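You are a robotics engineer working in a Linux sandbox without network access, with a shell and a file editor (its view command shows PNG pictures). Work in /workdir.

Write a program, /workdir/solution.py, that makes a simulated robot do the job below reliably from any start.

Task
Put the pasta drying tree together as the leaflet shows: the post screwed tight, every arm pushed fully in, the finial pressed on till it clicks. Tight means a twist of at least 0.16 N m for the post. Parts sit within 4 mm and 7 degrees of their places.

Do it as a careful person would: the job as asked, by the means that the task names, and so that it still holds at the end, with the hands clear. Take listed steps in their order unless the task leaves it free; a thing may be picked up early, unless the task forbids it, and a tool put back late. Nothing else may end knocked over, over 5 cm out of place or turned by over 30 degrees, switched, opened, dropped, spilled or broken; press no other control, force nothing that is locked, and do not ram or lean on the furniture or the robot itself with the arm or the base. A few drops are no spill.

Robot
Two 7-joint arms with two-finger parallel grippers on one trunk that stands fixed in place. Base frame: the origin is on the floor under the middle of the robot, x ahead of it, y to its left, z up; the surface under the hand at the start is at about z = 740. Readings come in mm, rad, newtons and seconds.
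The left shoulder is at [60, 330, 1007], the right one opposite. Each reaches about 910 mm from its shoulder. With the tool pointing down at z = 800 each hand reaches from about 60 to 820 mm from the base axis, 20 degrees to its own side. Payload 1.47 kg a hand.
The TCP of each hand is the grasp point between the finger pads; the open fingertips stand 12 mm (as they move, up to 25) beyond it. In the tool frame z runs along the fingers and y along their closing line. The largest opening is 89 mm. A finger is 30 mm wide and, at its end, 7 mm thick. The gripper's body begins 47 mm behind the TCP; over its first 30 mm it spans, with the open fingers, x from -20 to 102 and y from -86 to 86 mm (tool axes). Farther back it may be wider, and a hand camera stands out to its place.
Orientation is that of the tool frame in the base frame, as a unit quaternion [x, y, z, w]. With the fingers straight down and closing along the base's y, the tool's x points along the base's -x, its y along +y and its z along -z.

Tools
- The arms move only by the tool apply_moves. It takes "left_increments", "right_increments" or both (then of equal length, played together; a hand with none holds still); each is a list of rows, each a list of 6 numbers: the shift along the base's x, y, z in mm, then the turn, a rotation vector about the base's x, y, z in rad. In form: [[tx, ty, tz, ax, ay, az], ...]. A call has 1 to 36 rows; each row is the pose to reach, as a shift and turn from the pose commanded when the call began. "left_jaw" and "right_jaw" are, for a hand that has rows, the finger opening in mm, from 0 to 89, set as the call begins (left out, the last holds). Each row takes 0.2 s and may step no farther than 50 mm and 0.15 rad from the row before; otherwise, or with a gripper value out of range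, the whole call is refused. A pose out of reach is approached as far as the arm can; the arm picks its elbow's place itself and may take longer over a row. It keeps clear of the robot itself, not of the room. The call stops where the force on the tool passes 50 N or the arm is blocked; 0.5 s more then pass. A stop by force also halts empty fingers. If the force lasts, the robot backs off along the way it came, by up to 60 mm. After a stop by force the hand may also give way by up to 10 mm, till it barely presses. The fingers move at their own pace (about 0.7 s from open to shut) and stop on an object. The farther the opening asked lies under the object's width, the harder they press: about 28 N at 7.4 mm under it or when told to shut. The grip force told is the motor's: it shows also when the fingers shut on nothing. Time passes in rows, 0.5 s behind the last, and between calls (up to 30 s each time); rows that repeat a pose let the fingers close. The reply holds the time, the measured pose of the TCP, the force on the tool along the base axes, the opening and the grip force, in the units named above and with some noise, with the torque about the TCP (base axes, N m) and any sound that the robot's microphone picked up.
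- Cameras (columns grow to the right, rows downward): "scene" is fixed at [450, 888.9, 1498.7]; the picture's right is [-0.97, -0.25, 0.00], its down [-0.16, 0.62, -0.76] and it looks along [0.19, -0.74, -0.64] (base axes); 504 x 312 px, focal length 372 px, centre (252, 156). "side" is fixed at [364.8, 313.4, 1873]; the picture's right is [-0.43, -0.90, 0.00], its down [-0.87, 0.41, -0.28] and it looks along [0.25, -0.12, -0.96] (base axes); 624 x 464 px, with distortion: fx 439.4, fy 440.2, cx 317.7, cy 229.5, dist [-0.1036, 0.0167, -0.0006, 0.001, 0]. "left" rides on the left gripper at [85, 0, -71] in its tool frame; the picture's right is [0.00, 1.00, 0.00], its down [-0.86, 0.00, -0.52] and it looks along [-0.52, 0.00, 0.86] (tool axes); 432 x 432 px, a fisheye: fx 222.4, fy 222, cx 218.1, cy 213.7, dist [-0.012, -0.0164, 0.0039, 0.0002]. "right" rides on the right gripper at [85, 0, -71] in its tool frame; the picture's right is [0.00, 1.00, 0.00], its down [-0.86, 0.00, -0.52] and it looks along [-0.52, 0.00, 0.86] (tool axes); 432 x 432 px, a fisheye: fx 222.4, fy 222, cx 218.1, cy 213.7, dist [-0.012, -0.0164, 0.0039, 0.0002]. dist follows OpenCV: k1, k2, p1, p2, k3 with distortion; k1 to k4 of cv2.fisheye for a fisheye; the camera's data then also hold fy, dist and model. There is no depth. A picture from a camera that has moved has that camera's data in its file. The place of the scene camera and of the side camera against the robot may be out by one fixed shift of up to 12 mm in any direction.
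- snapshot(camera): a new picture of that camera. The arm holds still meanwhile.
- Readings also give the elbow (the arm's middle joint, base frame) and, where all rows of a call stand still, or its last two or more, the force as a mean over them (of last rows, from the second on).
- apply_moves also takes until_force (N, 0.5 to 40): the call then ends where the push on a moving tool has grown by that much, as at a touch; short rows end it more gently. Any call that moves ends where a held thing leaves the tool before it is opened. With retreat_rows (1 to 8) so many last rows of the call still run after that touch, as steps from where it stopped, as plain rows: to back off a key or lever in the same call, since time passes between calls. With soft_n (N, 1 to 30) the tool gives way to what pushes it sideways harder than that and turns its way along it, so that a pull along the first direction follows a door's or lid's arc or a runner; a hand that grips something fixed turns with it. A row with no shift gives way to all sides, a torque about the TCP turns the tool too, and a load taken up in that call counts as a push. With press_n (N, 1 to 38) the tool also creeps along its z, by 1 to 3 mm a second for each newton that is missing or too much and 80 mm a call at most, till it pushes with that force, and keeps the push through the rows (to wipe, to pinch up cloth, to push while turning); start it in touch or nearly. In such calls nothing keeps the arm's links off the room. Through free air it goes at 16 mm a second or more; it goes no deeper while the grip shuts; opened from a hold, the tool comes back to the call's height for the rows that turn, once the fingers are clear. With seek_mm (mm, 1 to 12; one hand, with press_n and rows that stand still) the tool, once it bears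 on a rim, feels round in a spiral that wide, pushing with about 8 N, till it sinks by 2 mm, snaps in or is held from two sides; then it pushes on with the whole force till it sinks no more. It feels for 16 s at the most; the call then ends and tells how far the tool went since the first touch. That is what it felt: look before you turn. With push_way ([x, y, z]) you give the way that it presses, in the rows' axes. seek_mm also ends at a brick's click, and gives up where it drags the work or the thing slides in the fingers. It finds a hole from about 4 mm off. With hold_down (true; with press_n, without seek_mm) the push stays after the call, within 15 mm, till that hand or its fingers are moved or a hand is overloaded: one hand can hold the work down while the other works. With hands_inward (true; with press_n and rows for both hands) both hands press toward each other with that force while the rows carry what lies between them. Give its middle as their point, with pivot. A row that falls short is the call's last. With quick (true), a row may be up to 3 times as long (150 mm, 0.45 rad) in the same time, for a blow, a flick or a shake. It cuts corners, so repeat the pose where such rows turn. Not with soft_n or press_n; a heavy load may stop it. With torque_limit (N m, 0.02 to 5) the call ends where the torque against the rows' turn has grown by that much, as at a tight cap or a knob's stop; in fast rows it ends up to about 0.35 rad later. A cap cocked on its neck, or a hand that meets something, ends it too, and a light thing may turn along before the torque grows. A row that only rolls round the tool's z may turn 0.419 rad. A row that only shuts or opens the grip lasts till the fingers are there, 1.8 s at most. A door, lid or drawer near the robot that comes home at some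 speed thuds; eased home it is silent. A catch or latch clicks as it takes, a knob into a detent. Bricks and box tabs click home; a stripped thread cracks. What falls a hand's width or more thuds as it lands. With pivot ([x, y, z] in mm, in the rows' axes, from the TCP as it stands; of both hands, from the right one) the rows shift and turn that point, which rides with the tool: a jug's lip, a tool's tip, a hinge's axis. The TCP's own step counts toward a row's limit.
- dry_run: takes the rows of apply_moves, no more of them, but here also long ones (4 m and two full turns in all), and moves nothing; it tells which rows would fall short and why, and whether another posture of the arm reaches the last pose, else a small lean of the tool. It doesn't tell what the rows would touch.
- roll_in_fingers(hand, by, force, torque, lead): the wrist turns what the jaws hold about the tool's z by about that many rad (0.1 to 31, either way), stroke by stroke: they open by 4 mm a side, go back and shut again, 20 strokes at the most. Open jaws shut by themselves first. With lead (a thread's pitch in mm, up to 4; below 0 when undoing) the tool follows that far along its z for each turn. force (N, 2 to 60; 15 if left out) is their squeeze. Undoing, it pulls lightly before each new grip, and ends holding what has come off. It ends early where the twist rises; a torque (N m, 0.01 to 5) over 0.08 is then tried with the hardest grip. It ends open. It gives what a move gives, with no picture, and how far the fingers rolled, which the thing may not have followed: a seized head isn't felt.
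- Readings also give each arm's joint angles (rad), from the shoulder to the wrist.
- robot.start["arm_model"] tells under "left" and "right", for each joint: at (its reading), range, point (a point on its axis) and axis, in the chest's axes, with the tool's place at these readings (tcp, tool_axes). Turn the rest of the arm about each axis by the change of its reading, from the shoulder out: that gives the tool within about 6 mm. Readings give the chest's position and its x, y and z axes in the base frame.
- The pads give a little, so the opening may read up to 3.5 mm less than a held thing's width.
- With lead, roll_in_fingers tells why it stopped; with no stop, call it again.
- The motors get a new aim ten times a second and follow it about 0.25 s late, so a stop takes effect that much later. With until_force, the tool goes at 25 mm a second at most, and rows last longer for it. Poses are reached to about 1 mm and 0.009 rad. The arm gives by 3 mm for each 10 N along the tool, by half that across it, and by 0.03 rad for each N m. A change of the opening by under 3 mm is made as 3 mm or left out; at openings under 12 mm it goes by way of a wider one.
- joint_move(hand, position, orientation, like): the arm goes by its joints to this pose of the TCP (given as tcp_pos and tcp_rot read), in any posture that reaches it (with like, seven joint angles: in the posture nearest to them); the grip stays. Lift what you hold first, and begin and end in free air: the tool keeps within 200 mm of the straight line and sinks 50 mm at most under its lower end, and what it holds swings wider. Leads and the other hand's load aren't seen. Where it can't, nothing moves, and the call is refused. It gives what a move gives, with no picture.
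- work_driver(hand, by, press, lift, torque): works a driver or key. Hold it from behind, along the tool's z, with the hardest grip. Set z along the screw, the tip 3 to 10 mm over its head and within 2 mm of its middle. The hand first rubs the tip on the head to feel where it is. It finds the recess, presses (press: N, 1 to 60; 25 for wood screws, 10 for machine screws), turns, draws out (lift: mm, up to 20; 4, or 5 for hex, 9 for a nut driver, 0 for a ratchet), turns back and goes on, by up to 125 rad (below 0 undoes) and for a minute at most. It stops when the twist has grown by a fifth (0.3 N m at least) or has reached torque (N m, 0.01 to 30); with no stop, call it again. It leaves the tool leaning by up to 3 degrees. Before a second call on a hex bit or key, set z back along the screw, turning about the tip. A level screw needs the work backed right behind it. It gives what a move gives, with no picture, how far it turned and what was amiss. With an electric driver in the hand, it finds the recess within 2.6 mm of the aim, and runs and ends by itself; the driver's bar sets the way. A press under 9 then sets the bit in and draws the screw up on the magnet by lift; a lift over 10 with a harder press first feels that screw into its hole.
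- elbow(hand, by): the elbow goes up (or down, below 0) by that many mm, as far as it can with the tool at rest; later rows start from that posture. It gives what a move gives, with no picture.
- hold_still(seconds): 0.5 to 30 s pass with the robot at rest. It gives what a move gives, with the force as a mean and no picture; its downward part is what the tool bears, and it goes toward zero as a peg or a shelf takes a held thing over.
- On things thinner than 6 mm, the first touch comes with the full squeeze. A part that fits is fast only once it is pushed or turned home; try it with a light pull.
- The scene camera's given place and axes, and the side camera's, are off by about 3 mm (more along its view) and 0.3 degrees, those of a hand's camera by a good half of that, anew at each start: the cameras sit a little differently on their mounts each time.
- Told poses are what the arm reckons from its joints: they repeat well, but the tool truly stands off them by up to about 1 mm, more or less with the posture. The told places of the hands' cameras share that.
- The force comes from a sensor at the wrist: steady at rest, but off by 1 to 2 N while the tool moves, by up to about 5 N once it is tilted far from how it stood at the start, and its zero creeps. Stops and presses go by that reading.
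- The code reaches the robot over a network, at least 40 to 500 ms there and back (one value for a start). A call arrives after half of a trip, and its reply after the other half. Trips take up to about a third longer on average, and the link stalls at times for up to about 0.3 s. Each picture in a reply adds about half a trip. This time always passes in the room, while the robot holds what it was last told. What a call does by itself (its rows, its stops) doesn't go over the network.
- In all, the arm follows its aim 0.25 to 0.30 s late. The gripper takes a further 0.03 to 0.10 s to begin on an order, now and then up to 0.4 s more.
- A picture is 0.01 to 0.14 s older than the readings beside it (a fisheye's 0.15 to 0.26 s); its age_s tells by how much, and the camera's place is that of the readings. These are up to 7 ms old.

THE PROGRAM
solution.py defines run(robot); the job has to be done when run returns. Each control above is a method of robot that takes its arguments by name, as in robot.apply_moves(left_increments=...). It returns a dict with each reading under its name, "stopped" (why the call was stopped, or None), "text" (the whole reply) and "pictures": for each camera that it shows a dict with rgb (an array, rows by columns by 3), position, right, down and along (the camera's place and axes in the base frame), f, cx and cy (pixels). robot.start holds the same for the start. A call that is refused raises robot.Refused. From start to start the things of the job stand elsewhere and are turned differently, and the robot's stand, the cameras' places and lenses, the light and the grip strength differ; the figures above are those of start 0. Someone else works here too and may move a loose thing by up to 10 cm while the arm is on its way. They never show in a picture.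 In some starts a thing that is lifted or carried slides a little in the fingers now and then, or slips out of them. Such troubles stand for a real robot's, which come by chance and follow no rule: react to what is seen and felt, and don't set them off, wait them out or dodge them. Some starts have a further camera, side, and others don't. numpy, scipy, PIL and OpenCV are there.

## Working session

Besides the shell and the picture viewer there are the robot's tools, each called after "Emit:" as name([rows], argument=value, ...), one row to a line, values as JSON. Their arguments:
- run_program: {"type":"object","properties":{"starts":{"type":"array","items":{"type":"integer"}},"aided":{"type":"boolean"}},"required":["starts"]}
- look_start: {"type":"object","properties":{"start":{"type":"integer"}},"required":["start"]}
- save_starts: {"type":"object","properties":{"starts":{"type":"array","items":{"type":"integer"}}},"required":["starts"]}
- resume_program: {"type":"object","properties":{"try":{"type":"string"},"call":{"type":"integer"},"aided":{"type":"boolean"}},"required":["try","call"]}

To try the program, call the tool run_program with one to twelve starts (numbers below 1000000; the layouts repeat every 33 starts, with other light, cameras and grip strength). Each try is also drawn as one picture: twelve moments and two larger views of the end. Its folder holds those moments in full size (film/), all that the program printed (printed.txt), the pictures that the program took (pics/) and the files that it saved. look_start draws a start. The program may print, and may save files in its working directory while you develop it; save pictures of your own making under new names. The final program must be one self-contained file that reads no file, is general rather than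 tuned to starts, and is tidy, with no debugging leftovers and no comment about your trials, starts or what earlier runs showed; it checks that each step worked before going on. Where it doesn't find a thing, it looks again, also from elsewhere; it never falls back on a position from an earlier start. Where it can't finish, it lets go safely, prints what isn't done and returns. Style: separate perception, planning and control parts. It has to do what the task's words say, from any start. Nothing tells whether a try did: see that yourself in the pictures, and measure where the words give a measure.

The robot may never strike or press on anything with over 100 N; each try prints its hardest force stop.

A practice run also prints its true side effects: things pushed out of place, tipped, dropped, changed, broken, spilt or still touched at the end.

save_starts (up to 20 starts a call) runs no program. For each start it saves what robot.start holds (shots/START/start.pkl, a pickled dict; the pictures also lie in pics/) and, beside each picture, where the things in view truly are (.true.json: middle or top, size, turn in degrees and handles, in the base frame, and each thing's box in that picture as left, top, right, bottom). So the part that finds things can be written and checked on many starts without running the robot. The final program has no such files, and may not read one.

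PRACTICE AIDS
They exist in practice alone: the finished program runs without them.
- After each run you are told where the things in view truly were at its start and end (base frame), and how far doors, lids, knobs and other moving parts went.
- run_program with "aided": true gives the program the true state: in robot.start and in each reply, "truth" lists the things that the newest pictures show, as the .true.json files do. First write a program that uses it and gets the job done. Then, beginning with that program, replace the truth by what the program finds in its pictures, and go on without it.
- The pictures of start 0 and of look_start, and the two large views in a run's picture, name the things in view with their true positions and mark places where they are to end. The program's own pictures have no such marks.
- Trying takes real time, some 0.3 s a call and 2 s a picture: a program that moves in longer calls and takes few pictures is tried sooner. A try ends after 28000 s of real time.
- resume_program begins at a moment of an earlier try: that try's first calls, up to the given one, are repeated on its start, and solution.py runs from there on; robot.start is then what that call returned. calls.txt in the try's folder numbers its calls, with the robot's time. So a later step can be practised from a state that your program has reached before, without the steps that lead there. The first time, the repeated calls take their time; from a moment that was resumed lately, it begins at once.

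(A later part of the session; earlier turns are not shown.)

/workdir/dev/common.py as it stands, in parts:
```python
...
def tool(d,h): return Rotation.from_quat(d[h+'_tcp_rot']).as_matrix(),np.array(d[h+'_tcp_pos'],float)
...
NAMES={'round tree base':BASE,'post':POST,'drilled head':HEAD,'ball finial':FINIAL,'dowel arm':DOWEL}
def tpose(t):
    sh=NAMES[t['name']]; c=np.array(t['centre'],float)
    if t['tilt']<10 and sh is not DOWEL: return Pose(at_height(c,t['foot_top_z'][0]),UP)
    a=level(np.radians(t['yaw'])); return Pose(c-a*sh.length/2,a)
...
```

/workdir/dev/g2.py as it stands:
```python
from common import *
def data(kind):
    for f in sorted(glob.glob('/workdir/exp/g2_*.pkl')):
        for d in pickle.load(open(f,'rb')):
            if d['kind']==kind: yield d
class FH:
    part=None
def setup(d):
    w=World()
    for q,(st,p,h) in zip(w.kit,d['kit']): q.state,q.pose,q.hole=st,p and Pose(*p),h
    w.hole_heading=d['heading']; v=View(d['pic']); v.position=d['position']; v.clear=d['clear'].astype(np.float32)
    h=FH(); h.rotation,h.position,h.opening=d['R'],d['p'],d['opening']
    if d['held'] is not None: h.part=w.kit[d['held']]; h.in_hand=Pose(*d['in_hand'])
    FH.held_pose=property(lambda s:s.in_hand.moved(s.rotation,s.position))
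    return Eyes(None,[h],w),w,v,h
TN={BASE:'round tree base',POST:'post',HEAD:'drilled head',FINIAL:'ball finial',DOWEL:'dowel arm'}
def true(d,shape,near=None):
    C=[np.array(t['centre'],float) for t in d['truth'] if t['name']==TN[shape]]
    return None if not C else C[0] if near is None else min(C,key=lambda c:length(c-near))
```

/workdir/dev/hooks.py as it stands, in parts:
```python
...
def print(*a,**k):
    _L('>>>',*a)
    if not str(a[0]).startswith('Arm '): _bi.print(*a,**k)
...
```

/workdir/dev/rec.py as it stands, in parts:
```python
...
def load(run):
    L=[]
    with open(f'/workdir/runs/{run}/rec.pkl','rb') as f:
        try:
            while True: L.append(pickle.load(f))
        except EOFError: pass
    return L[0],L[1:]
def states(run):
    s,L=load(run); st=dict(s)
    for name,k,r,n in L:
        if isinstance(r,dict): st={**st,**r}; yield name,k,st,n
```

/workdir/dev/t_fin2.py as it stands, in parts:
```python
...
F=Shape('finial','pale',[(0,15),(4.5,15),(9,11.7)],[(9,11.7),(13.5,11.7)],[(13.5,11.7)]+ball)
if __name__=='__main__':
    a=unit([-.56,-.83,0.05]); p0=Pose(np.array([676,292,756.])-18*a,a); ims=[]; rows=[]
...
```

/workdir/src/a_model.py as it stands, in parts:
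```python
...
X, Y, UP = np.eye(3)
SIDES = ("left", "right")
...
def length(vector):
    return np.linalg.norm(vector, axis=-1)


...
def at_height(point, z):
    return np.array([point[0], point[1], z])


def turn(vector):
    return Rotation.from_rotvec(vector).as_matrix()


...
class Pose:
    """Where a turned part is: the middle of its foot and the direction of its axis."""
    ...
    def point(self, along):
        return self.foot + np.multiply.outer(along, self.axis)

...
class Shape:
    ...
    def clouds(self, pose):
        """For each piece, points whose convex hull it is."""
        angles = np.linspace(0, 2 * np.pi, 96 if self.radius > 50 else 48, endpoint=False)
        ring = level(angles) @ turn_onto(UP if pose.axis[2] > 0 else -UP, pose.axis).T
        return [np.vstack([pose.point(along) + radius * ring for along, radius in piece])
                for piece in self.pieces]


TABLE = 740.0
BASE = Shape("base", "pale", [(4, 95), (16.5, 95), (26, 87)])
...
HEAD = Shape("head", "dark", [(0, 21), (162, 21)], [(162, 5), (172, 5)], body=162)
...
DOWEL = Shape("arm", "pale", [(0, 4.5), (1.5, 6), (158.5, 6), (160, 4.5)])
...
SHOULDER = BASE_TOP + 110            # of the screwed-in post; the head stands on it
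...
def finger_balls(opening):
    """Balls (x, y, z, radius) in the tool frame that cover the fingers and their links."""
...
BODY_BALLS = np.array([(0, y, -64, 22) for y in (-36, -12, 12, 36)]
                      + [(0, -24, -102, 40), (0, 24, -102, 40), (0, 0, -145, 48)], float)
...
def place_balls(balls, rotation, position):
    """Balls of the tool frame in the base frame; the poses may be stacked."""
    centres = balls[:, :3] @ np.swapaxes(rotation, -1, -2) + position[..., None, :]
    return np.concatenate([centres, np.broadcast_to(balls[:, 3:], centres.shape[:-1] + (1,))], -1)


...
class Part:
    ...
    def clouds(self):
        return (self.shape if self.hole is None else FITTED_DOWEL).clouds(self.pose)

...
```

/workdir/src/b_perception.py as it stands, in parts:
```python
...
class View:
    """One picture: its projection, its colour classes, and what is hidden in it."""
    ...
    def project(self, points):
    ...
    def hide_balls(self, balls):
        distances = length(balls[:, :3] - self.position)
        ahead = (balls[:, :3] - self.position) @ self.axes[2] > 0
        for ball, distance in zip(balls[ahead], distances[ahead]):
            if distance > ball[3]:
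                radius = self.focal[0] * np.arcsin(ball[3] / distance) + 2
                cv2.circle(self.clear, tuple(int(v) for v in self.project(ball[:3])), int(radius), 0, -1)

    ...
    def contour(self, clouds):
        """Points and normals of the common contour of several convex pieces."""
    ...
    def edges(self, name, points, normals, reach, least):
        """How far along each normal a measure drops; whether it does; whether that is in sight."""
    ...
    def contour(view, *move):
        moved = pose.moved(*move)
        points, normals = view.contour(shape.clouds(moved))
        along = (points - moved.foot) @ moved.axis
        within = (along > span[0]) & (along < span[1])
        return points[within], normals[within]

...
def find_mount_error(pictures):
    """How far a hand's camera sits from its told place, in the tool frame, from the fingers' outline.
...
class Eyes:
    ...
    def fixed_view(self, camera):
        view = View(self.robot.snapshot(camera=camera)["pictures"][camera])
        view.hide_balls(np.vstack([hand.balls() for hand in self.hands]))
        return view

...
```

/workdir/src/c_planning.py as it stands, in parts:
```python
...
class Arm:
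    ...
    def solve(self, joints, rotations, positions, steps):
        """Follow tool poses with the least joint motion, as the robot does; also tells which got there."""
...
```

```bash
cd /workdir/runs; grep -E "short|protrusion|== push|>>>|press_n" 030_start58/log.txt | sed -n 1,80p | cut -c1-120
```

```text
[52 94]     short 0.8 post
[103 193] >>> The post is tight, at 0.34 N m.
[127 235]     short -0.9 head
[139 254] >>> Setback: the arm slipped out of the fingers.
[180 322]     short -2.8 arm
[184 327]     protrusion 0 -3.4
[184 327] >>> Arm 1 is in its hole.
[208 367]     short -1.0 arm
[212 371]     protrusion 1 -2.7
[212 371] >>> Arm 2 is in its hole.
[236 410]     short -1.3 arm
[240 414]     protrusion 2 -2.8
[240 414] >>> Arm 3 is in its hole.
[264 454]     short -1.9 arm
[268 458]     protrusion 3 -3.2
[268 458] >>> Arm 4 is in its hole.
[301 514]     short -0.3 arm
[305 518]     protrusion 4 -1.6
[305 518] >>> Arm 5 is in its hole.
[326 551]     short -0.2 arm
[330 555]     protrusion 5 -1.7
[330 555] >>> Arm 6 is in its hole.
[337 565] >>> Setback: the arm slipped out of the fingers.
[374 624]     short 6.9 arm
[379 630]     protrusion 6 -1.8
[379 630] >>> Arm 7 is in its hole.
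[400 665]     short -3.4 arm
[404 669]     protrusion 7 -4.8
[404 669] >>> Arm 8 is in its hole.
[413 680]     protrusion 6 0.5
[413 680]     protrusion 7 0.0
[413 680]     protrusion 1 2.5
[413 680]     protrusion 4 0.4
[413 680]     protrusion 5 2.1
[413 680]     protrusion 0 -2.7
[413 680]     protrusion 2 2.7
[413 680]     protrusion 3 -3.4
[413 680] == push_arm
[430 703]     protrusion 1 -0.4
[433 710] == push_arm
[442 722]     protrusion 5 -0.4
[445 730] == push_arm
[451 735] >>> Setback: the right hand did not get hold of the head.
[457 746] == push_arm
[472 768]     protrusion 2 -0.0
[496 810]     short 1.7 finial
[499 815] >>> The finial has clicked.
[509 826]     protrusion 6 1.5
[509 826]     protrusion 7 -0.5
[509 826]     protrusion 1 -1.8
[509 826]     protrusion 4 -3.0
[509 826]     protrusion 5 -0.2
[509 826]     protrusion 0 1.8
[509 826]     protrusion 2 -0.9
[509 826]     protrusion 3 0.1
[510 829] >>> The tree is put together.
```

```bash
cd /workdir/runs; for d in 027_* 028_* 029_* 030_*; do echo $d $(ls -l --time-style=+%H:%M $d/solution.py $d/printed.txt $d/film.png $d/log.txt 2>/dev/null | awk '{print $6}') first pic $(ls -ltr --time-style=+%H:%M $d/pics | sed -n 2p | awk '{print $6}') last $(ls -lt --time-style=+%H:%M $d/pics | sed -n 2p | awk '{print $6}') calls $(wc -l < $d/calls.txt); done; sed -n 196,280p 030_start56/log.txt | cut -c1-190
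```

```text
027_start13 00:00 21:59 21:59 21:01 first pic 00:00 last 00:00 calls 403
027_start17 00:00 22:11 22:11 21:01 first pic 00:00 last 00:00 calls 413
027_start22 00:00 23:19 23:19 21:01 first pic 00:00 last 00:00 calls 1036
028_start56 00:00 00:28 23:31 first pic 00:00 last 00:00 calls 578
028_start57 00:00 00:14 23:31 first pic 00:00 last 00:00 calls 431
028_start58 00:00 00:32 23:31 first pic 00:00 last 00:00 calls 640
028_start59 00:00 23:51 23:31 first pic 00:00 last 00:00 calls 230
028_start60 00:00 00:11 23:32 first pic 00:00 last 00:00 calls 391
029_start58 00:00 01:27 00:38 first pic 00:00 last 00:00 calls 391
030_start56 00:00 02:46 02:46 01:32 first pic 00:00 last 00:00 calls 568
030_start58 00:00 02:35 02:35 01:32 first pic 00:00 last 00:00 calls 510
[138 262]     fit head share 0.87 moved [ 3.  -0.7  0. ] turn 0.0 at [517.7 -37.1 876. ] ERR [2.7 2.9 0. ]
[138 262]     pattern 340 margin 1.13 [341.0]
[139 265]   R 7 [ 448.8 -342.8  928.4] F [ 0.3 -1.7 -2.6] Tz 0.06 w 11.7  
[140 265]   snap left
[140 265]     fit head share 0.84 moved [-2.9  1.3  0. ] turn 0.0 at [514.7 -35.9 876. ] ERR [-0.3  4.1  0. ]
[141 266]   L 2 [ 514.9  -36.  1041.8] F [-0.3 -0.1  0.7] Tz 0.01 w 62.1  
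[142 267]   L 3 [ 514.9  -36.  1041.9] F [-0.1  0.1  0.3] Tz 0.02 w 62.1  
[143 269]   L 1 [ 514.9  -36.  1041.9] F [0.2 0.2 0.2] Tz 0.02 w 41.7  
[144 271]   L 9 [ 514.9  -36.4 1042. ] F [ 1.5 -2.   0.2] Tz 0.01 w 41.7  
[145 272]   L 1 [ 514.2  -36.2 1042.1] F [-0.1  0.   0.2] Tz 0.01 w 59.7  
[146 273]   L 3 [ 514.5  -35.9 1041.9] F [-0.2  0.2 -0.1] Tz 0.02 w 59.7  
[147 275]   L 1 [ 514.5  -36.  1041.9] F [-0.2  0.   0. ] Tz 0.01 w 42.0  
[148 276]   L 1 [ 514.5  -35.9 1041.9] F [-0.1  0.2  2.7] Tz 0.01 w 42.0  
[149 278]   R 7 [ 475.2 -210.6  928.4] F [ 0.1 -2.  -2.6] Tz 0.04 w 11.7  
[150 280]   R 4 [ 482.7 -178.5  928.7] F [ 0.2 -2.1 -2.5] Tz 0.06 w 11.7  
[151 280]   snap right
[151 280]     fit head share 0.86 moved [ 2.9 -0.7  0. ] turn 0.0 at [517.7 -36.5 876. ] ERR [3.7 3.5 0. ]
[151 280]     fit arm share 0.94 moved [-0.2 -0.3 -0. ] turn 0.0 at [507.4 -68.1 911.8] ERR [ 0.9 -1.2  0.6]
[151 280]     hole 0 turn -0.1 rise -3.9 share 1.00
[152 281]   R 2 [ 486.1 -179.1  928.8] F [ 0.  -1.7 -2.6] Tz 0.03 w 11.7  
[153 286]   R 28 [ 493.9 -142.9  928.8] F [ 0.4 -2.5 -2.4] Tz 0.05 w 11.7 until_=5 STOP stopped in row 18 (right hand): the force on the tool changed by as mu 
[153 286]     short 4.9 arm
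[154 287]   R 5 [ 494.5 -142.5  928.9] F [-1.9 -7.3 -1.6] Tz 0.15 w 11.7 press_=7  
[155 289]   R 1 [ 494.1 -143.   929. ] F [ 0.2 -1.9 -2.7] Tz 0.06 w 29.7  
[156 290]   R 3 [ 491.6 -152.5  960.8] F [ 0.4 -1.8 -2.5] Tz 0.07 w 29.7  
[157 291]   R 2 [ 492.4 -155.4  961.7] F [ 0.4 -1.8 -2.6] Tz 0.07 w 29.7  
[158 293]   R 6 [ 398.5 -201.1  975.7] F [ 0.3 -1.8 -2.3] Tz 0.08 w 29.7  
[159 293]   snap right
[159 293]     fit arm share 0.95 moved [-0.7 -3.6 -0.1] turn 0.5 at [518.9 -31.4 911.4] ERR [ 1.9 -0.5 -1.3]
[159 293]     protrusion 0 3.7
[159 293] >>> Arm 1 is in its hole.
[159 293] == push_arm
[160 294]   R 1 [ 398.7 -201.1  975.8] F [ 0.2 -1.7 -2.2] Tz 0.07 w 0.0  
[161 296]   R J [ 466.  -270.1  918. ] F [ 0.  -1.8 -2.3] Tz 0.04 w 0.0   Jerr 0.02
[162 297]   L 1 [ 514.8  -35.5 1041.8] F [-0.1  0.   0.4] Tz 0.01 w 60.0  
[163 297]   snap left
[163 297]     fit head share 0.85 moved [-3.1  0.7  0. ] turn 0.0 at [514.6 -35.8 876. ] ERR [0.6 3.2 0. ]
[164 299]   L 2 [ 514.8  -35.6 1044.2] F [-0.2 -0.3  0.4] Tz 0.01 w 60.0  
[165 300]   L 2 [ 514.9  -35.6 1044.2] F [0.  0.  0.1] Tz 0.02 w 60.0  
[166 301]   L 1 [ 514.9  -35.6 1044.2] F [ 0.  -0.1  0.3] Tz 0.01 w 42.0  
[167 302]   L 2 [ 514.9  -35.7 1044.2] F [-0.2 -0.2  0.2] Tz 0.02 w 42.0  
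[168 303]   L 1 [ 514.9  -35.7 1044.2] F [-0.3  0.   3.1] Tz 0.01 w 42.0  
[169 303]   snap right
[169 303]     fit arm share 0.44 moved [0.7 2.1 0.1] turn 2.8 at [517.3 -24.9 911.6] ERR [ 4.4  5.4 -1.1]
[169 303]     protrusion 0 -2.2
[170 304]   R 3 [ 478.6 -241.9  912.7] F [ 0.2 -2.  -2.4] Tz 0.04 w 0.0  
[171 308]   R 20 [ 483.7 -217.3  913.3] F [ 0.  -3.1 -2.4] Tz 0.06 w 0.0 until_=5 STOP stopped in row 13 (right hand): the force on the tool changed by as mu 
[172 309]   R 5 [ 483.5 -216.4  913.1] F [-0.6 -6.9 -2.3] Tz 0.09 w 0.0 press_=7  
[173 311]   R 4 [ 464.9 -267.3  917.6] F [ 0.1 -1.7 -2.4] Tz 0.04 w 0.0  
[173 311] >>> Setback: the arm does not go fully in.
[173 311] == take_stock
[174 312]   L 1 [ 515.   -35.6 1044.1] F [-0.3 -0.2 -0.1] Tz 0.02 w 60.0  
[175 313]   L 3 [ 514.9  -34.3 1087.5] F [-0.2 -0.1  0.2] Tz 0.01 w 60.0  
[176 316]   L J [ 354.   290.5 1145.4] F [ 0.  -0.4  0.4] Tz 0.04 w 60.0   Jerr 0.01
[177 319]   R J [ 353.6 -290.6 1145.1] F [-0.7 -0.1 -1.1] Tz 0.0 w 0.0   Jerr 0.01
[178 319]   snap left
[179 319]   snap right
[179 319]     armpattern 258 was 260 [0.2]
[179 319] == push_arm
[180 323]   L 1 [ 353.9  290.4 1145.4] F [-0.1 -0.3  0.2] Tz 0.03 w 0.0  
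[181 326]   L J [489.2 201.8 917.6] F [ 0.  -0.4  0.2] Tz 0.01 w 0.0   Jerr 0.06
[182 329]   R J [ 514.6  -35.7 1083.1] F [ 0.1  0.2 -0.3] Tz 0.0 w 0.0   Jerr 0.08
[183 330]   R 1 [ 514.6  -35.7 1082.7] F [ 0.1  0.2 -0.1] Tz 0.01 w 62.1  
[184 330]   snap right
[184 330]     fit base share 1.00 moved [ 1.5 -4.6  0. ] turn 0.0 at [516.1 -40.4 740. ] ERR [ 2.1 -0.4  0. ]
[184 330]     fit head share 0.73 moved [-0.6  1.2  0. ] turn 0.0 at [515.5 -39.2 876. ] ERR [ 1.5 -0.2  0. ]
[185 332]   R 2 [ 515.3  -39.7 1082.4] F [ 0.3  0.4 -0.1] Tz 0.01 w 62.1  
[186 334]   R 10 [ 515.6  -39.3 1042.1] F [0.2 0.3 0. ] Tz 0.0 w 62.1 until_=4  
[187 334]   snap right
[187 334]     fit head share 0.85 moved [ 0.2 -2.   0. ] turn 0.0 at [515.7 -41.1 876. ] ERR [ 1.7 -2.1  0. ]
[188 336]   R 2 [ 515.7  -41.4 1042.2] F [0.3 0.5 0.2] Tz 0.01 w 62.1  
[189 338]   R 9 [ 515.8  -41.3 1042. ] F [ 0.3  0.4 -0.1] Tz -0.01 w 62.1  
[190 340]   R 1 [ 515.7  -41.4 1041.9] F [0.3 0.3 0.2] Tz -0.01 w 42.0  
[191 344]   R 16 [ 515.9  -41.3 1041.8] F [-0.5  0.8 -0.1] Tz -0.02 w 42.0  
[192 345]   R 1 [ 515.7  -41.1 1041.8] F [-0.9  0.5  2.8] Tz -0.01 w 42.0  
[193 345]   snap left
[193 345]     fit arm share 0.50 moved [ 0.1 -0.3  0. ] turn 1.6 at [516.8 -50.4 911.5] ERR [ 0.2 -1.7 -1.1]
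[193 345]     protrusion 0 -0.3
[194 346]   L 3 [498.7 166.7 912.9] F [0.1 0.  0.4] Tz -0.01 w 0.0  
[195 350]   L 20 [501.9 137.9 913.1] F [0.1 0.7 0.4] Tz 0.0 w 0.0 until_=5 STOP stopped in row 17 (left hand): the force on the tool changed by as muc 
[196 352]   L 4 [487.5 201.5 917.9] F [ 0.  -0.2  0.4] Tz 0.01 w 0.0  
[196 352] == fit_arm
[196 352] GRASP left arm [520.  294.2 760. ] tilt 45 drop 11 sense -1 cost 0.6
[197 354]   L J [534.7 353.8 843.1] F [-0.1 -0.4  0.5] Tz -0.01 w 0.0   Jerr 0.0
[198 355]   L 1 [534.5 353.1 843.1] F [ 0.2 -0.2  0.3] Tz -0.01 w 27.9  
```

```bash
cd /workdir/dev; cat rec.py common.py; echo ----; cat replay.py; echo ----; cat t_head.py | head -50; grep -h mount ../runs/030_start56/log.txt ../runs/030_start58/log.txt; ls -d ../runs/*/rec.pkl | tr '\n' ' ' | sed 's#../runs/##g; s#/rec.pkl##g'
```

```text
from common import *
def load(run):
    L=[]
    with open(f'/workdir/runs/{run}/rec.pkl','rb') as f:
        try:
            while True: L.append(pickle.load(f))
        except EOFError: pass
    return L[0],L[1:]
def states(run):
    s,L=load(run); st=dict(s)
    for name,k,r,n in L:
        if isinstance(r,dict): st={**st,**r}; yield name,k,st,n
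import os,sys,json,pickle,glob,time
import numpy as np
from PIL import Image
np.set_printoptions(precision=2,suppress=True,linewidth=200)
import types
S=types.ModuleType('S'); sys.modules['S']=S
for f in sorted(glob.glob('/workdir/src/[a-e]_*.py')): exec(compile(open(f).read(),f,'exec'),S.__dict__)
globals().update({k:v for k,v in S.__dict__.items() if not k.startswith('__')})
def start(s): return pickle.load(open(f'/workdir/shots/{s}/start.pkl','rb'))
def things(s):
    T={}
    for f in sorted(glob.glob(f'/workdir/shots/{s}/pics/*.true.json')):
        for t in json.load(open(f))['things']: T[(t['name'],tuple(t['centre']))]=t
    return list(T.values())
def tool(d,h): return Rotation.from_quat(d[h+'_tcp_rot']).as_matrix(),np.array(d[h+'_tcp_pos'],float)
def pic(f):
    f=f.replace('.png',''); p=json.load(open(f+'.json')); p['rgb']=np.array(Image.open(f+'.png').convert('RGB')); return p
NAMES={'round tree base':BASE,'post':POST,'drilled head':HEAD,'ball finial':FINIAL,'dowel arm':DOWEL}
def tpose(t):
    sh=NAMES[t['name']]; c=np.array(t['centre'],float)
    if t['tilt']<10 and sh is not DOWEL: return Pose(at_height(c,t['foot_top_z'][0]),UP)
    a=level(np.radians(t['yaw'])); return Pose(c-a*sh.length/2,a)
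def overlay(rgb,v,items,size=120,sc=3,gain=1.3,at=None):
    im=cv2.resize(np.clip(rgb*gain,0,255).astype(np.uint8),None,fx=sc,fy=sc,interpolation=cv2.INTER_CUBIC)
    for (shp,q,col) in items:
        P,N=v.contour(shp.clouds(q))
        for u in v.project(P): cv2.circle(im,tuple(((u+.5)*sc-.5).round().astype(int).tolist()),1,col,-1)
    if size is None: return im
    shp,q,_=items[0]; c=(v.project(q.point(shp.length/2) if at is None else at)*sc).astype(int); h=size*sc//2
    im=np.pad(im,((h,h),(h,h),(0,0))); c=np.clip(c,0,[im.shape[1]-2*h,im.shape[0]-2*h]); return im[c[1]:c[1]+2*h,c[0]:c[0]+2*h]
def sheet(ims,nc,out='/workdir/v/m.png'):
    h=max(i.shape[0] for i in ims); w=max(i.shape[1] for i in ims); M=np.zeros((h*((len(ims)+nc-1)//nc),w*nc,3),np.uint8)
    for k,i in enumerate(ims): M[k//nc*h:k//nc*h+i.shape[0],k%nc*w:k%nc*w+i.shape[1]]=i
    Image.fromarray(M).save(out)
def handview(d,h,P=None):
    P=P or d['pictures'][h]; R,p=tool(d,h); e,sh=find_mount_error([(P,R,p,88.7)])
    v=View(P,R@e); v.hide_balls(place_balls(np.vstack([finger_balls(88.7),BODY_BALLS]),R,p)); return v
----
# python3 replay.py RUN n1 n2 ... : replays with the run's own solution.py and draws the fits made after those calls
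import sys,types,cv2,numpy as np
from common import overlay,sheet
run=sys.argv[1]; want=[int(a) for a in sys.argv[2:] if a.isdigit()]; opt=dict(a.split('=') for a in sys.argv[2:] if '=' in a)
src=open(f'/workdir/runs/{run}/solution.py').read().split('exec(compile(open("/workdir/dev/hooks.py")')[0]
M=types.ModuleType('M'); sys.modules['M']=M; exec(compile(src,'sol','exec'),M.__dict__); exec(compile(open('/workdir/dev/hooks.py').read(),'hooks','exec'),M.__dict__)
M._T['logfile']='/tmp/replay.log'; ims=[]; keep=[]
def show(n,views,shape,pose,r):
    if n in want and (shape.name==opt.get('shape',shape.name)) and not M._quiet[0]:
        v=views[0]; rgb=M._T['pic']['rgb']*(0.45+0.55*v.clear[...,None]); keep.append((n,v,shape,pose,r))
        ims.append(overlay(rgb,v,[(shape,r[0],(0,255,0)),(shape,pose,(255,0,255))],int(opt.get('size',200)),int(opt.get('sc',2)),at=r[0].point(float(opt['at'])) if 'at' in opt else None))
M._T['show']=show
job=None
try:
    job=M.Job(M._Rec(None,run,max(want))); job.work()
except SystemExit as e: print(e)
if ims: sheet(ims,int(opt.get('nc',4)))
----
from g2 import *
from collections import defaultdict
R=defaultdict(list)
for d in data('head'):
    e=Pose(*d['after']).point(86)-true(d,HEAD); x=unit(d['R'][:,0]*(1,1,0)); y=np.cross(UP,x)
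    R[d['caller'],d['run'],d['side']].append((e@x,e@y))
for k in sorted(R):
    if k[0] in('turn_head','find_peg'): a=np.array(R[k]); print(k,len(a),'x',a[:,0].round(1),'y mean %.1f sd %.1f'%(a[:,1].mean(),a[:,1].std()))
[3 8]     mount [ 0.4  0.6 -0.9] 0.55
[4 8]     mount [-1.3 -0.4  0.2] 0.91
[85 170]   R 21 [515.9 -41.4 880.2] F [1.6 0.1 0.1] Tz -0.24 w 42.0 torque=0.22 STOP stopped in row 2 (right hand): the torque grew by the amount asked; th 
[3 8]     mount [-0.4 -1.1  0. ] 0.76
[4 8]     mount [-0.6  1.   0.5] 0.92
[99 189]   L 21 [540.7   0.5 880.4] F [0.2 1.8 0.2] Tz -0.01 w 41.6 torque=0.22 STOP stopped in row 2 (left hand): the torque grew by the amount asked; the 
019_start0 019_start15 019_start5 019_start9 020_start0 020_start11 020_start15 020_start16 020_start19 020_start29 020_start3 020_start7 023_start1 023_start10 023_start11 023_start12 023_start29 023_start4 023_start6 023_start8 024_start13 024_start14 024_start17 024_start18 024_start20 024_start21 027_start13 027_start17 027_start22 030_start56 030_start58 
```

```bash
cd /workdir/dev; cat g2.py grab2.py | head -80; cat t_mount2.py | head -40
```

```text
from common import *
def data(kind):
    for f in sorted(glob.glob('/workdir/exp/g2_*.pkl')):
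        for d in pickle.load(open(f,'rb')):
            if d['kind']==kind: yield d
class FH:
    part=None
def setup(d):
    w=World()
    for q,(st,p,h) in zip(w.kit,d['kit']): q.state,q.pose,q.hole=st,p and Pose(*p),h
    w.hole_heading=d['heading']; v=View(d['pic']); v.position=d['position']; v.clear=d['clear'].astype(np.float32)
    h=FH(); h.rotation,h.position,h.opening=d['R'],d['p'],d['opening']
    if d['held'] is not None: h.part=w.kit[d['held']]; h.in_hand=Pose(*d['in_hand'])
    FH.held_pose=property(lambda s:s.in_hand.moved(s.rotation,s.position))
    return Eyes(None,[h],w),w,v,h
TN={BASE:'round tree base',POST:'post',HEAD:'drilled head',FINIAL:'ball finial',DOWEL:'dowel arm'}
def true(d,shape,near=None):
    C=[np.array(t['centre'],float) for t in d['truth'] if t['name']==TN[shape]]
    return None if not C else C[0] if near is None else min(C,key=lambda c:length(c-near))
# python3 grab2.py RUN... : replays and stores the state before each measure_head / measure_held
import sys,types,pickle,numpy as np
for run in sys.argv[1:]:
    src=open(f'/workdir/runs/{run}/solution.py').read().split('exec(compile(open("/workdir/dev/hooks.py")')[0]
    M=types.ModuleType('M'); sys.modules['M']=M; exec(compile(src,'sol','exec'),M.__dict__); exec(compile(open('/workdir/dev/hooks.py').read(),'hooks','exec'),M.__dict__)
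    M._T['logfile']='/tmp/replay_%s.log'%run; out=[]; M.print=lambda *a,**k:None
    P=lambda p:None if p is None else (p.foot.copy(),p.axis.copy())
    def state(s,v,kind,**k):
        h=min(s.hands,key=lambda h:M.length(h.position-v.position))
        return dict(kind=kind,run=run,n=M._N[0],pic=dict(M._T['pic']),position=v.position,clear=v.clear.astype(np.uint8),side=h.side,R=h.rotation,p=h.position,opening=h.opening,
            in_hand=P(h.in_hand) if h.part else None,held=s.world.kit.index(h.part) if h.part else None,kit=[(q.state,P(q.pose),q.hole) for q in s.world.kit],heading=s.world.hole_heading,truth=M._T.get('all'),
            caller=sys._getframe(2).f_code.co_name,**k)
    f=M.Eyes.measure_head
    def g(s,view,ways,above=-1.0):
        d=state(s,view,'head',ways=np.array(ways),above=above); out.append(d); f(s,view,ways,above); d['after']=P(s.world.head.pose)
    M.Eyes.measure_head=g
    f2=M.Eyes.measure_held
    def g2(s,hand,view,touched=False):
        d=state(s,view,'held',touched=touched); out.append(d); f2(s,hand,view,touched); d['after']=P(hand.held_pose)
    M.Eyes.measure_held=g2
    try: job=M.Job(M._Rec(None,run,None)); job.work()
    except SystemExit as e: print(e)
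    pickle.dump(out,open(f'/workdir/exp/g2_{run}.pkl','wb')); print(run,len(out),M._N[0],flush=True)
from common import *
E=[]
for s in range(33):
    d=start(s)
    for h in SIDES:
        R,p=tool(d,h); e,sh=find_mount_error([(d['pictures'][h],R,p,d[h+'_gripper_width'])]); E.append([*e,sh])
E=np.array(E); print(E.mean(0),E.std(0))
```

```bash
cd /workdir/dev; export OMP_NUM_THREADS=1; timeout 500 python3 replay.py 030_start56 140 151 163 184 shape=head size=300 sc=2 nc=2 | tail -2
```

```text
Setback: the arm does not go fully in.
replay ended
```

View /workdir/v/m.png

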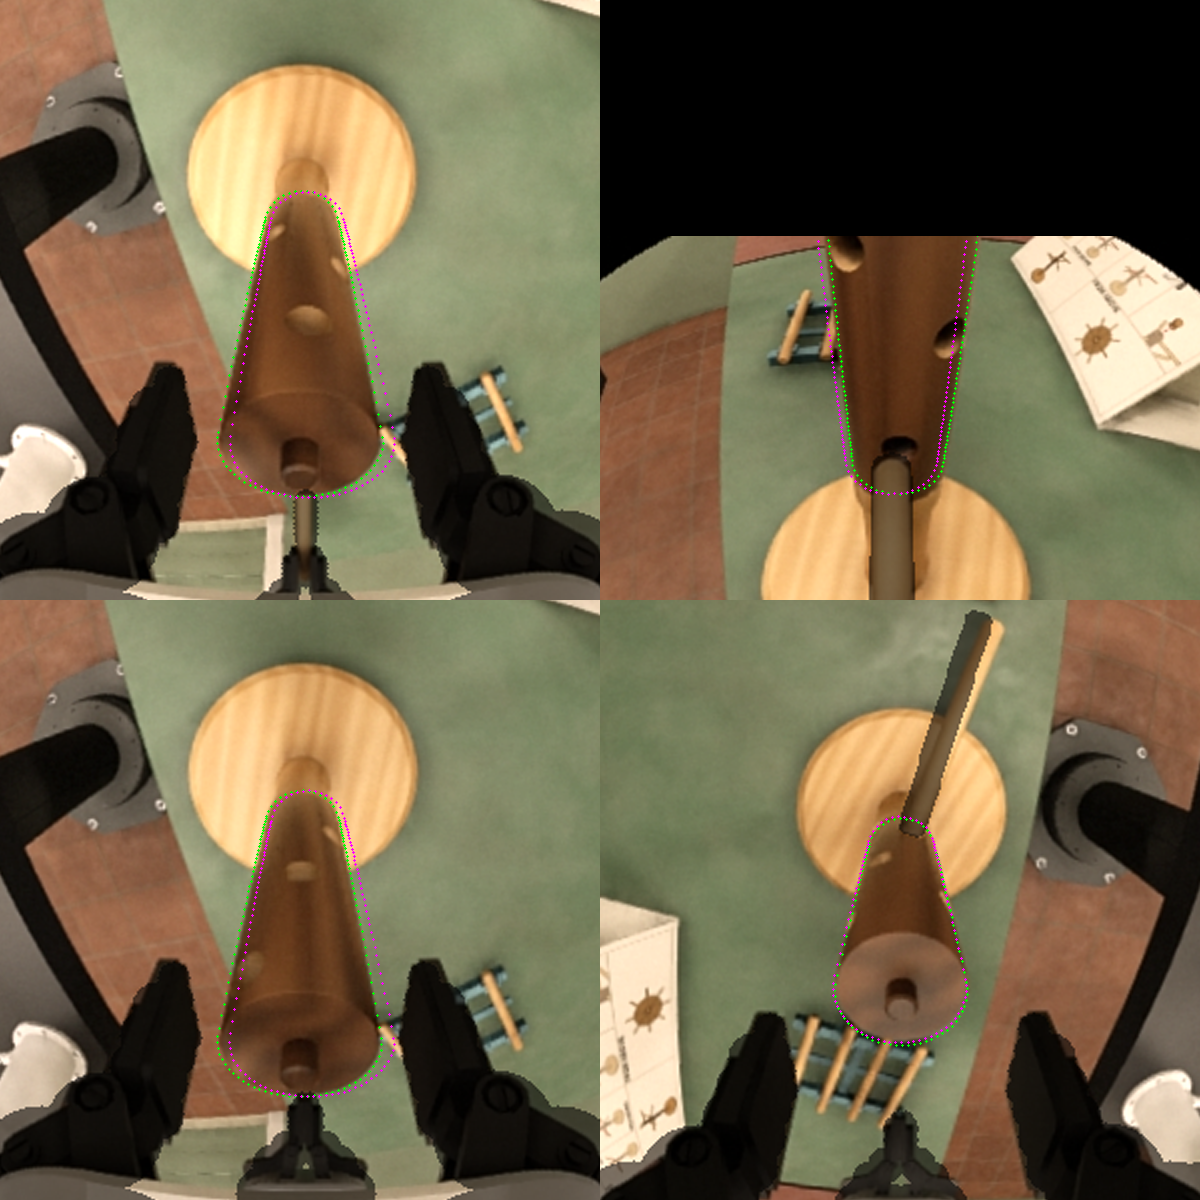

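```bash
cd /workdir/dev; cat > t_cal.py <<'E'
from rec import *
def shots(run,limit=150):
    for name,k,st,n in states(run):
        if n>limit: break
        if name=='snapshot' and k['camera'] in SIDES: yield k['camera'],st,n
def objs(st):
    out=[]
    for t in st['truth']:
        sh=NAMES.get(t['name']); c=np.array(t['centre'],float)
        if sh is BASE: out.append((sh,Pose(at_height(c,TABLE),UP)))
        elif sh is HEAD and t['tilt']<3 and abs(c[2]-826)<2: out.append((sh,Pose(at_height(c,TABLE),UP)))
        elif sh is HEAD and t['tilt']<3 and abs(c[2]-962)<2: out.append((sh,Pose(at_height(c,SHOULDER),UP)))
        elif sh is DOWEL and abs(c[2]-760)<1: out.append((sh,tpose(t)))
    return out
def cal(items):
    x=np.zeros(7); sig=np.array([3,3,3,.01,.01,.01,.7])
    for reach in (7,4,2.5,2.5):
        J,E=[],[]
        for v0,R,ob in items:
            v=copy.copy(v0); v.position=v0.position+R@x[:3]; v.axes=v0.axes@turn(R@x[3:6]).T
            for sh,p in ob:
                if length(p.point(sh.length/2)-v.position)>480: continue
                P,N=v.contour(sh.clouds(p)); o,f,_=v.edges(sh.colour+' edge',P,N,reach,0.06); P,N,o=P[f],N[f],o[f]
                if len(P)<20: continue
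                d=np.concatenate([np.broadcast_to(-R.T[:,None],(3,)+P.shape),-np.cross(R.T[:,None],P-v.position)])
                fl=(v.project(P+1e-4*d)-v.project(P))/1e-4
                J.append(np.column_stack([(fl*N).sum(-1).T,np.ones(len(P))])*sig); E.append(o-x[6])
        J,E=np.vstack(J),np.concatenate(E); s=np.zeros(7)
        for sc in np.geomspace(reach,0.5,8):
            w=0.1/(1+((E-J@s)/sc)**2)**2; s=np.linalg.solve(J.T*w@J+np.eye(7),J.T*w@E-x/sig)
        x+=s*sig
    return x,len(E),np.median(np.abs(E-J@s))
if __name__=='__main__':
  out={}
  for run in sys.argv[1:]:
    D={h:[] for h in SIDES}; F={h:[] for h in SIDES}; s0,_=load(run)
    for h,st,n in shots(run,200):
        R,p=tool(st,h); v=View(st['pictures'][h]); w=st[h+'_gripper_width']
        if not F[h]: F[h]=[(st['pictures'][h],R,p,w),(s0['pictures'][h],*tool(s0,h),s0[h+'_gripper_width'])]
        v.hide_balls(place_balls(np.vstack([finger_balls(np.clip(w,0,89)),BODY_BALLS]),R,p)); D[h].append((v,R,objs(st)))
    for h in SIDES:
        x,n,m=cal(D[h]); e,sh=find_mount_error(F[h]); out[run,h]=x
        print(run,h[0],len(D[h]),'t',x[:3].round(1),'r deg',np.degrees(x[3:6]).round(2),'sw %.2f'%x[6],'res %.2f'%m,'| fingers',e.round(1),'%.2f'%sh,flush=True)
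E
export OMP_NUM_THREADS=1; (timeout 550 python3 t_cal.py 030_start56 030_start58 023_start1 023_start4 023_start6 023_start8 023_start10 > /tmp/a.txt 2>&1 & timeout 550 python3 t_cal.py 023_start11 023_start12 020_start7 020_start16 020_start19 027_start13 027_start22 > /tmp/b.txt 2>&1; wait); cat /tmp/a.txt /tmp/b.txt
```

```text
030_start56 l 7 t [-1.1  0.1 -2.6] r deg [-0.12 -0.05 -0.04] sw 0.15 res 0.33 | fingers [ 0.4  0.6 -0.9] 0.55
030_start56 r 19 t [-1.7  0.   0.1] r deg [ 0.48 -0.1  -0.14] sw 0.20 res 0.60 | fingers [-1.3 -0.4  0.2] 0.91
030_start58 l 12 t [-2.1 -1.2  1.5] r deg [0.11 0.21 0.13] sw 0.23 res 0.52 | fingers [-0.4 -1.1  0. ] 0.76
030_start58 r 16 t [-0.1  2.   0.1] r deg [ 0.2  -0.23  0.16] sw 0.12 res 0.37 | fingers [-0.6  1.   0.5] 0.92
023_start1 l 19 t [-3.  -0.3  0.4] r deg [0.02 0.06 0.18] sw -0.01 res 0.31 | fingers [-1.6 -0.9  0.9] 0.78
023_start1 r 9 t [-1.9 -0.3  0.4] r deg [0.01 0.19 0.08] sw -0.03 res 0.25 | fingers [-2.  -0.5  1.2] 0.91
023_start4 l 10 t [-1.5 -0.1  2.4] r deg [-0.33 -0.1  -0.22] sw -0.07 res 0.30 | fingers [-2.   0.3  3.4] 0.72
023_start4 r 15 t [ 0.8 -1.7 -3.5] r deg [-0.14  0.01 -0.16] sw 0.00 res 0.29 | fingers [ 0.5 -1.1 -2.4] 0.87
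023_start6 l 15 t [ 1.8 -1.3 -0.9] r deg [ 0.15 -0.35 -0.12] sw 0.06 res 0.36 | fingers [-0.9 -1.5 -0.1] 0.67
023_start6 r 11 t [-0.1  0.2 -0. ] r deg [-0.19  0.14  0.12] sw 0.05 res 0.28 | fingers [-0.   0.6  0.4] 0.87
023_start8 l 18 t [-1.9  0.9  1.1] r deg [ 0.13  0.03 -0.3 ] sw -0.16 res 0.32 | fingers [-0.7  1.1  1.6] 0.72
Traceback (most recent call last):
  File "/workdir/dev/t_cal.py", line 42, in <module>
    x,n,m=cal(D[h]); e,sh=find_mount_error(F[h]); out[run,h]=x
          ~~~^^^^^^
  File "/workdir/dev/t_cal.py", line 28, in cal
    J,E=np.vstack(J),np.concatenate(E); s=np.zeros(7)
        ~~~~~~~~~^^^
ValueError: need at least one array to concatenate
023_start11 l 20 t [-0.1 -0.4 -2.7] r deg [0.   0.16 0.06] sw 0.14 res 0.37 | fingers [-0.4 -1.2 -0.7] 0.59
023_start11 r 5 t [-1.9  0.   3.2] r deg [ 0.01 -0.14 -0.16] sw 0.12 res 0.25 | fingers [-2.8 -0.1  4.5] 0.91
023_start12 l 6 t [ 0.9 -0.4 -0.7] r deg [0.21 0.1  0.11] sw 0.16 res 0.16 | fingers [-0.9 -1.2  0.7] 0.83
023_start12 r 20 t [-0.  -1.9  2.6] r deg [-0.07 -0.03 -0.2 ] sw 0.10 res 0.32 | fingers [ 0.1 -1.6  2.8] 0.88
020_start7 l 13 t [-0.5 -1.   2.5] r deg [0.03 0.06 0.05] sw -0.08 res 0.35 | fingers [-0.6 -0.8  3.1] 0.68
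020_start7 r 13 t [ 1.4  0.  -4.8] r deg [ 0.04  0.17 -0.05] sw 0.10 res 0.27 | fingers [ 2.9  0.  -3.5] 0.86
020_start16 l 15 t [ 1.7 -0.  -2.4] r deg [-0.04 -0.26 -0.02] sw 0.12 res 0.38 | fingers [-0.2 -0.5 -1.9] 0.68
020_start16 r 12 t [ 0.1  1.2 -1.7] r deg [ 0.06  0.18 -0.  ] sw 0.09 res 0.33 | fingers [ 1.4  1.2 -1.3] 0.88
020_start19 l 9 t [ 3.1  1.5 -3.8] r deg [-0.04 -0.05 -0.  ] sw 0.11 res 0.32 | fingers [ 2.2  1.8 -2.3] 0.76
020_start19 r 18 t [-2.2  0.5  1.6] r deg [-0.11  0.23  0.03] sw 0.03 res 0.39 | fingers [-0.4  1.2  0.7] 0.92
027_start13 l 10 t [-2.2  0.9 -0.3] r deg [-0.06 -0.1  -0.01] sw 0.06 res 0.36 | fingers [-2.1  2.1  1. ] 0.52
027_start13 r 16 t [ 0.3 -0.9 -0.3] r deg [0.14 0.02 0.11] sw 0.09 res 0.45 | fingers [ 0.2 -0.9  0.1] 0.88
027_start22 l 18 t [ 0.5  2.7 -0.9] r deg [0.21 0.04 0.06] sw 0.17 res 0.41 | fingers [ 1.1  1.4 -0.1] 0.67
027_start22 r 7 t [-0.5 -0.9 -1.3] r deg [-0.22 -0.15  0.15] sw 0.17 res 0.17 | fingers [-1.6 -0.9 -0.6] 0.89
```

```bash
cd /workdir/runs; awk -F'[][ ]' '$2>=405 && $2<=452' 030_start58/log.txt | cut -c1-170
```

```text
[405 670]   R 1 [ 541.8   -2.4 1044.7] F [-1.1 -0.2  0. ] Tz 0.01 w 59.9  
[406 672]   R 3 [ 542.1   -3.2 1087.9] F [-0.8 -0.2 -0.1] Tz 0.01 w 59.9  
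[407 673]   L 1 [ 636.1  175.2 1085.3] F [-0.2 -3.  -1.8] Tz -0.01 w 0.0  
[408 674]   R 1 [ 542.    -3.2 1087.9] F [-0.8  0.  -0.1] Tz 0.01 w 0.0  
[409 677]   R J [ 353.6 -290.4 1145.3] F [-1.  -0.1  0.2] Tz 0.0 w 0.0   Jerr 0.01
[410 678]   L J [ 551.1   70.1 1133.9] F [-0.1 -1.3 -0.4] Tz -0.01 w 0.0   Jerr 0.01
[411 678]   snap left
[412 680]   L J [ 550.5   -0.3 1132.9] F [ 0.2 -1.1  0. ] Tz -0.04 w 0.0   Jerr 0.05
[413 680]   snap left
[413 680]     fit base share 1.00 moved [-1.3 -3.5  0. ] turn 0.0 at [540.1  -4.  740. ] ERR [-0.9 -5.   0. ]
[413 680]     armpattern 220 was 220 [0.6 0.  0.5 0.5 0.  0.1 0.1 0.5]
[413 680]     fit arm share 0.51 moved [ 0.4 -0.3 -0. ] turn 0.6 at [ 534.6    2.5 1007.5] ERR [ 0.1 -2.8 -0.2]
[413 680]     protrusion 6 0.5
[413 680]     fit arm share 0.00 moved [-0. -0.  0.] turn 0.2 at [ 539.4  -13.  1023.5] ERR [-3.4 -5.2 -1.1]
[413 680]     protrusion 7 0.0
[413 680]     fit arm share 0.56 moved [ 2.5 -0.2 -0.1] turn 0.6 at [533.6  -3.5 927.4] ERR [ 1.3 -3.9 -1.2]
[413 680]     protrusion 1 2.5
[413 680]     fit arm share 0.94 moved [ 0.3  0.3 -0. ] turn 0.8 at [533.5  -9.5 975.5] ERR [-0.9 -4.5 -1.2]
[413 680]     protrusion 4 0.4
[413 680]     fit arm share 0.55 moved [-2.1  0.3 -0.1] turn 1.4 at [546.9  -4.6 991.4] ERR [-1.5 -4.1 -0.2]
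[413 680]     protrusion 5 2.1
[413 680]     fit arm share 0.89 moved [2.1 1.7 0.1] turn 0.8 at [549.3   3.3 911.6] ERR [ 2.1 -1.  -0. ]
[413 680]     protrusion 0 -2.7
[413 680]     fit arm share 0.44 moved [-1.7  2.1 -0.1] turn 0.5 at [544.   -8.9 943.4] ERR [-1.8 -3.3 -0.2]
[413 680]     protrusion 2 2.7
[413 680]     fit arm share 0.64 moved [0.4 3.4 0.1] turn 1.9 at [541.5   8.3 959.6] ERR [ 0.1 -0.4 -1. ]
[413 680]     protrusion 3 -3.4
[413 680] == push_arm
[414 682]   L J [ 618.3  164.1 1051.8] F [-0.1 -1.7 -0.2] Tz -0.06 w 0.0   Jerr 0.01
[415 684]   L J [620.8 221.2 933.9] F [-0.4 -1.9 -0.8] Tz -0.03 w 0.0   Jerr 0.01
[416 687]   R J [ 539.9   -4.2 1083.1] F [-0.9  0.1 -0.2] Tz 0.01 w 0.0   Jerr 0.06
[417 688]   R 1 [ 539.9   -4.1 1083.2] F [-0.9  0.1 -0.3] Tz 0.01 w 62.1  
[418 688]   snap right
[418 688]     fit base share 1.00 moved [0.8 4.4 0. ] turn 0.0 at [540.8   0.4 740. ] ERR [-0.2 -0.6  0. ]
[418 688]     fit head share 0.76 moved [-0.  -0.6  0. ] turn 0.0 at [540.8  -0.1 876. ] ERR [-0.2 -1.1  0. ]
[419 690]   R 2 [ 541.2   -0.3 1083.3] F [-0.5 -0.1 -0.1] Tz 0.0 w 62.1  
[420 692]   R 7 [ 541.1   -0.4 1055.7] F [-0.8 -0.2  0.1] Tz 0.01 w 62.1 until_=4  
[421 692]   snap right
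[421 692]     fit head share 0.85 moved [-0.1  0.3  0. ] turn 0.0 at [540.7   0.2 876. ] ERR [-0.3 -0.8  0. ]
[422 693]   R 2 [ 540.7    0.1 1055.7] F [-1.2 -0.2  0. ] Tz 0.01 w 62.1  
[423 694]   R 2 [ 540.6    0.  1055.6] F [-0.7  0.  -0.3] Tz 0.02 w 62.1  
[424 696]   R 1 [ 540.5    0.1 1055.6] F [-0.9 -0.1 -0.4] Tz 0.02 w 42.1  
[425 698]   R 8 [ 540.9    0.  1055.6] F [-1.3 -0.2  0. ] Tz 0.02 w 42.1  
[426 699]   R 1 [ 541.     0.  1055.6] F [-1.1 -0.3  0.1] Tz 0.01 w 59.9  
[427 700]   R 4 [ 541.1   -0.3 1055.2] F [-1.  -0.3 -0.2] Tz 0.01 w 59.9  
[428 702]   R 1 [ 541.    -0.1 1055.3] F [-1.4 -0.2 -0.1] Tz 0.01 w 42.1  
[429 703]   R 1 [ 540.9    0.  1055.3] F [-1.7 -0.3  2.7] Tz 0.0 w 42.1  
[430 703]   snap left
[430 703]     fit arm share 0.58 moved [-0.1 -0.4  0. ] turn 1.5 at [537.5  -8.7 927.5] ERR [-0.6 -2.1 -1.1]
[430 703]     protrusion 1 -0.4
[431 704]   L 3 [616.  194.6 929.2] F [-0.3 -1.5 -0.8] Tz -0.03 w 0.0  
[432 709]   L 20 [605.  165.7 929.5] F [ 0.3 -0.3 -0.4] Tz -0.05 w 0.0 until_=5 STOP stopped in row 20 (left hand): the force on the tool changed by as muc 
[433 710]   L 4 [620.5 221.3 933.7] F [-0.1 -1.6 -0.8] Tz -0.04 w 0.0  
[433 710] == push_arm
[434 711]   L J [621.5 224.6 998.6] F [ 0.1 -1.7 -0.7] Tz -0.07 w 0.0   Jerr 0.04
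[435 712]   R 1 [ 541.    -0.4 1055.4] F [-1.2 -0.1 -0.1] Tz 0.01 w 59.9  
[436 712]   snap right
[436 712]     fit head share 0.93 moved [-0.3 -0.5  0. ] turn 0.0 at [540.4  -0.3 876. ] ERR [ 0.4 -0.3  0. ]
[437 714]   R 2 [ 540.7   -0.6 1057.9] F [-0.6  0.1  0. ] Tz 0.01 w 59.9  
[438 716]   R 9 [ 540.7   -0.8 1058.4] F [-1.  -0.2 -0.5] Tz 0.01 w 59.9  
[439 717]   R 1 [ 540.6   -0.7 1058.4] F [-1.2 -0.1 -0.3] Tz 0.01 w 42.1  
[440 722]   R 17 [ 540.5   -0.9 1058.5] F [-1.3  0.7  2.4] Tz 0.03 w 42.1  
[441 722]   R 1 [ 540.6   -0.8 1058.4] F [-1.6  0.9  4.7] Tz 0.0 w 42.1  
[442 722]   snap left
[442 722]     fit arm share 0.80 moved [-0.1 -0.4  0. ] turn 1.4 at [537.2  -9.2 991.5] ERR [ 0.4 -1.7 -2.1]
[442 722]     protrusion 5 -0.4
[443 724]   L 3 [616.4 193.7 992.8] F [-0.1 -1.6 -0.5] Tz -0.06 w 0.0  
[444 728]   L 20 [605.4 164.8 993.8] F [ 0.1 -1.2 -0.4] Tz -0.07 w 0.0 until_=5 STOP stopped in row 19 (left hand): the force on the tool changed by as muc 
[445 730]   L 4 [621.6 225.2 997. ] F [-0.2 -1.5 -1. ] Tz -0.03 w 0.0  
[445 730] == push_arm
[446 730]   L J [621.1 224.3 950.2] F [ 0.  -1.9 -0.7] Tz -0.07 w 0.0   Jerr 0.04
[447 732]   R 1 [ 540.7   -0.6 1058.4] F [-1.   0.1 -0.3] Tz 0.01 w 59.9  
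[448 732]   snap right
[448 732]     fit head share 0.95 moved [ 0.2 -0.4  0. ] turn 0.0 at [540.6  -0.7 876. ] ERR [-0.4 -0.7  0. ]
[449 733]   R 2 [ 541.2   -1.6 1060.4] F [-0.8 -0.2 -0.1] Tz 0.0 w 59.9  
[450 734]   R 2 [ 541.1   -1.2 1060.6] F [-1.2 -0.2 -0.6] Tz 0.01 w 59.9  
[451 735]   R 1 [ 540.6   -0.9 1063.9] F [-2.2  0.4  4.9] Tz 0.01 w 10.0  
[451 735] >>> Setback: the right hand did not get hold of the head.
[451 735] == take_stock
[452 737]   R 1 [ 540.7   -0.8 1063.3] F [-1.   0.  -0.3] Tz 0.0 w 59.7  
```

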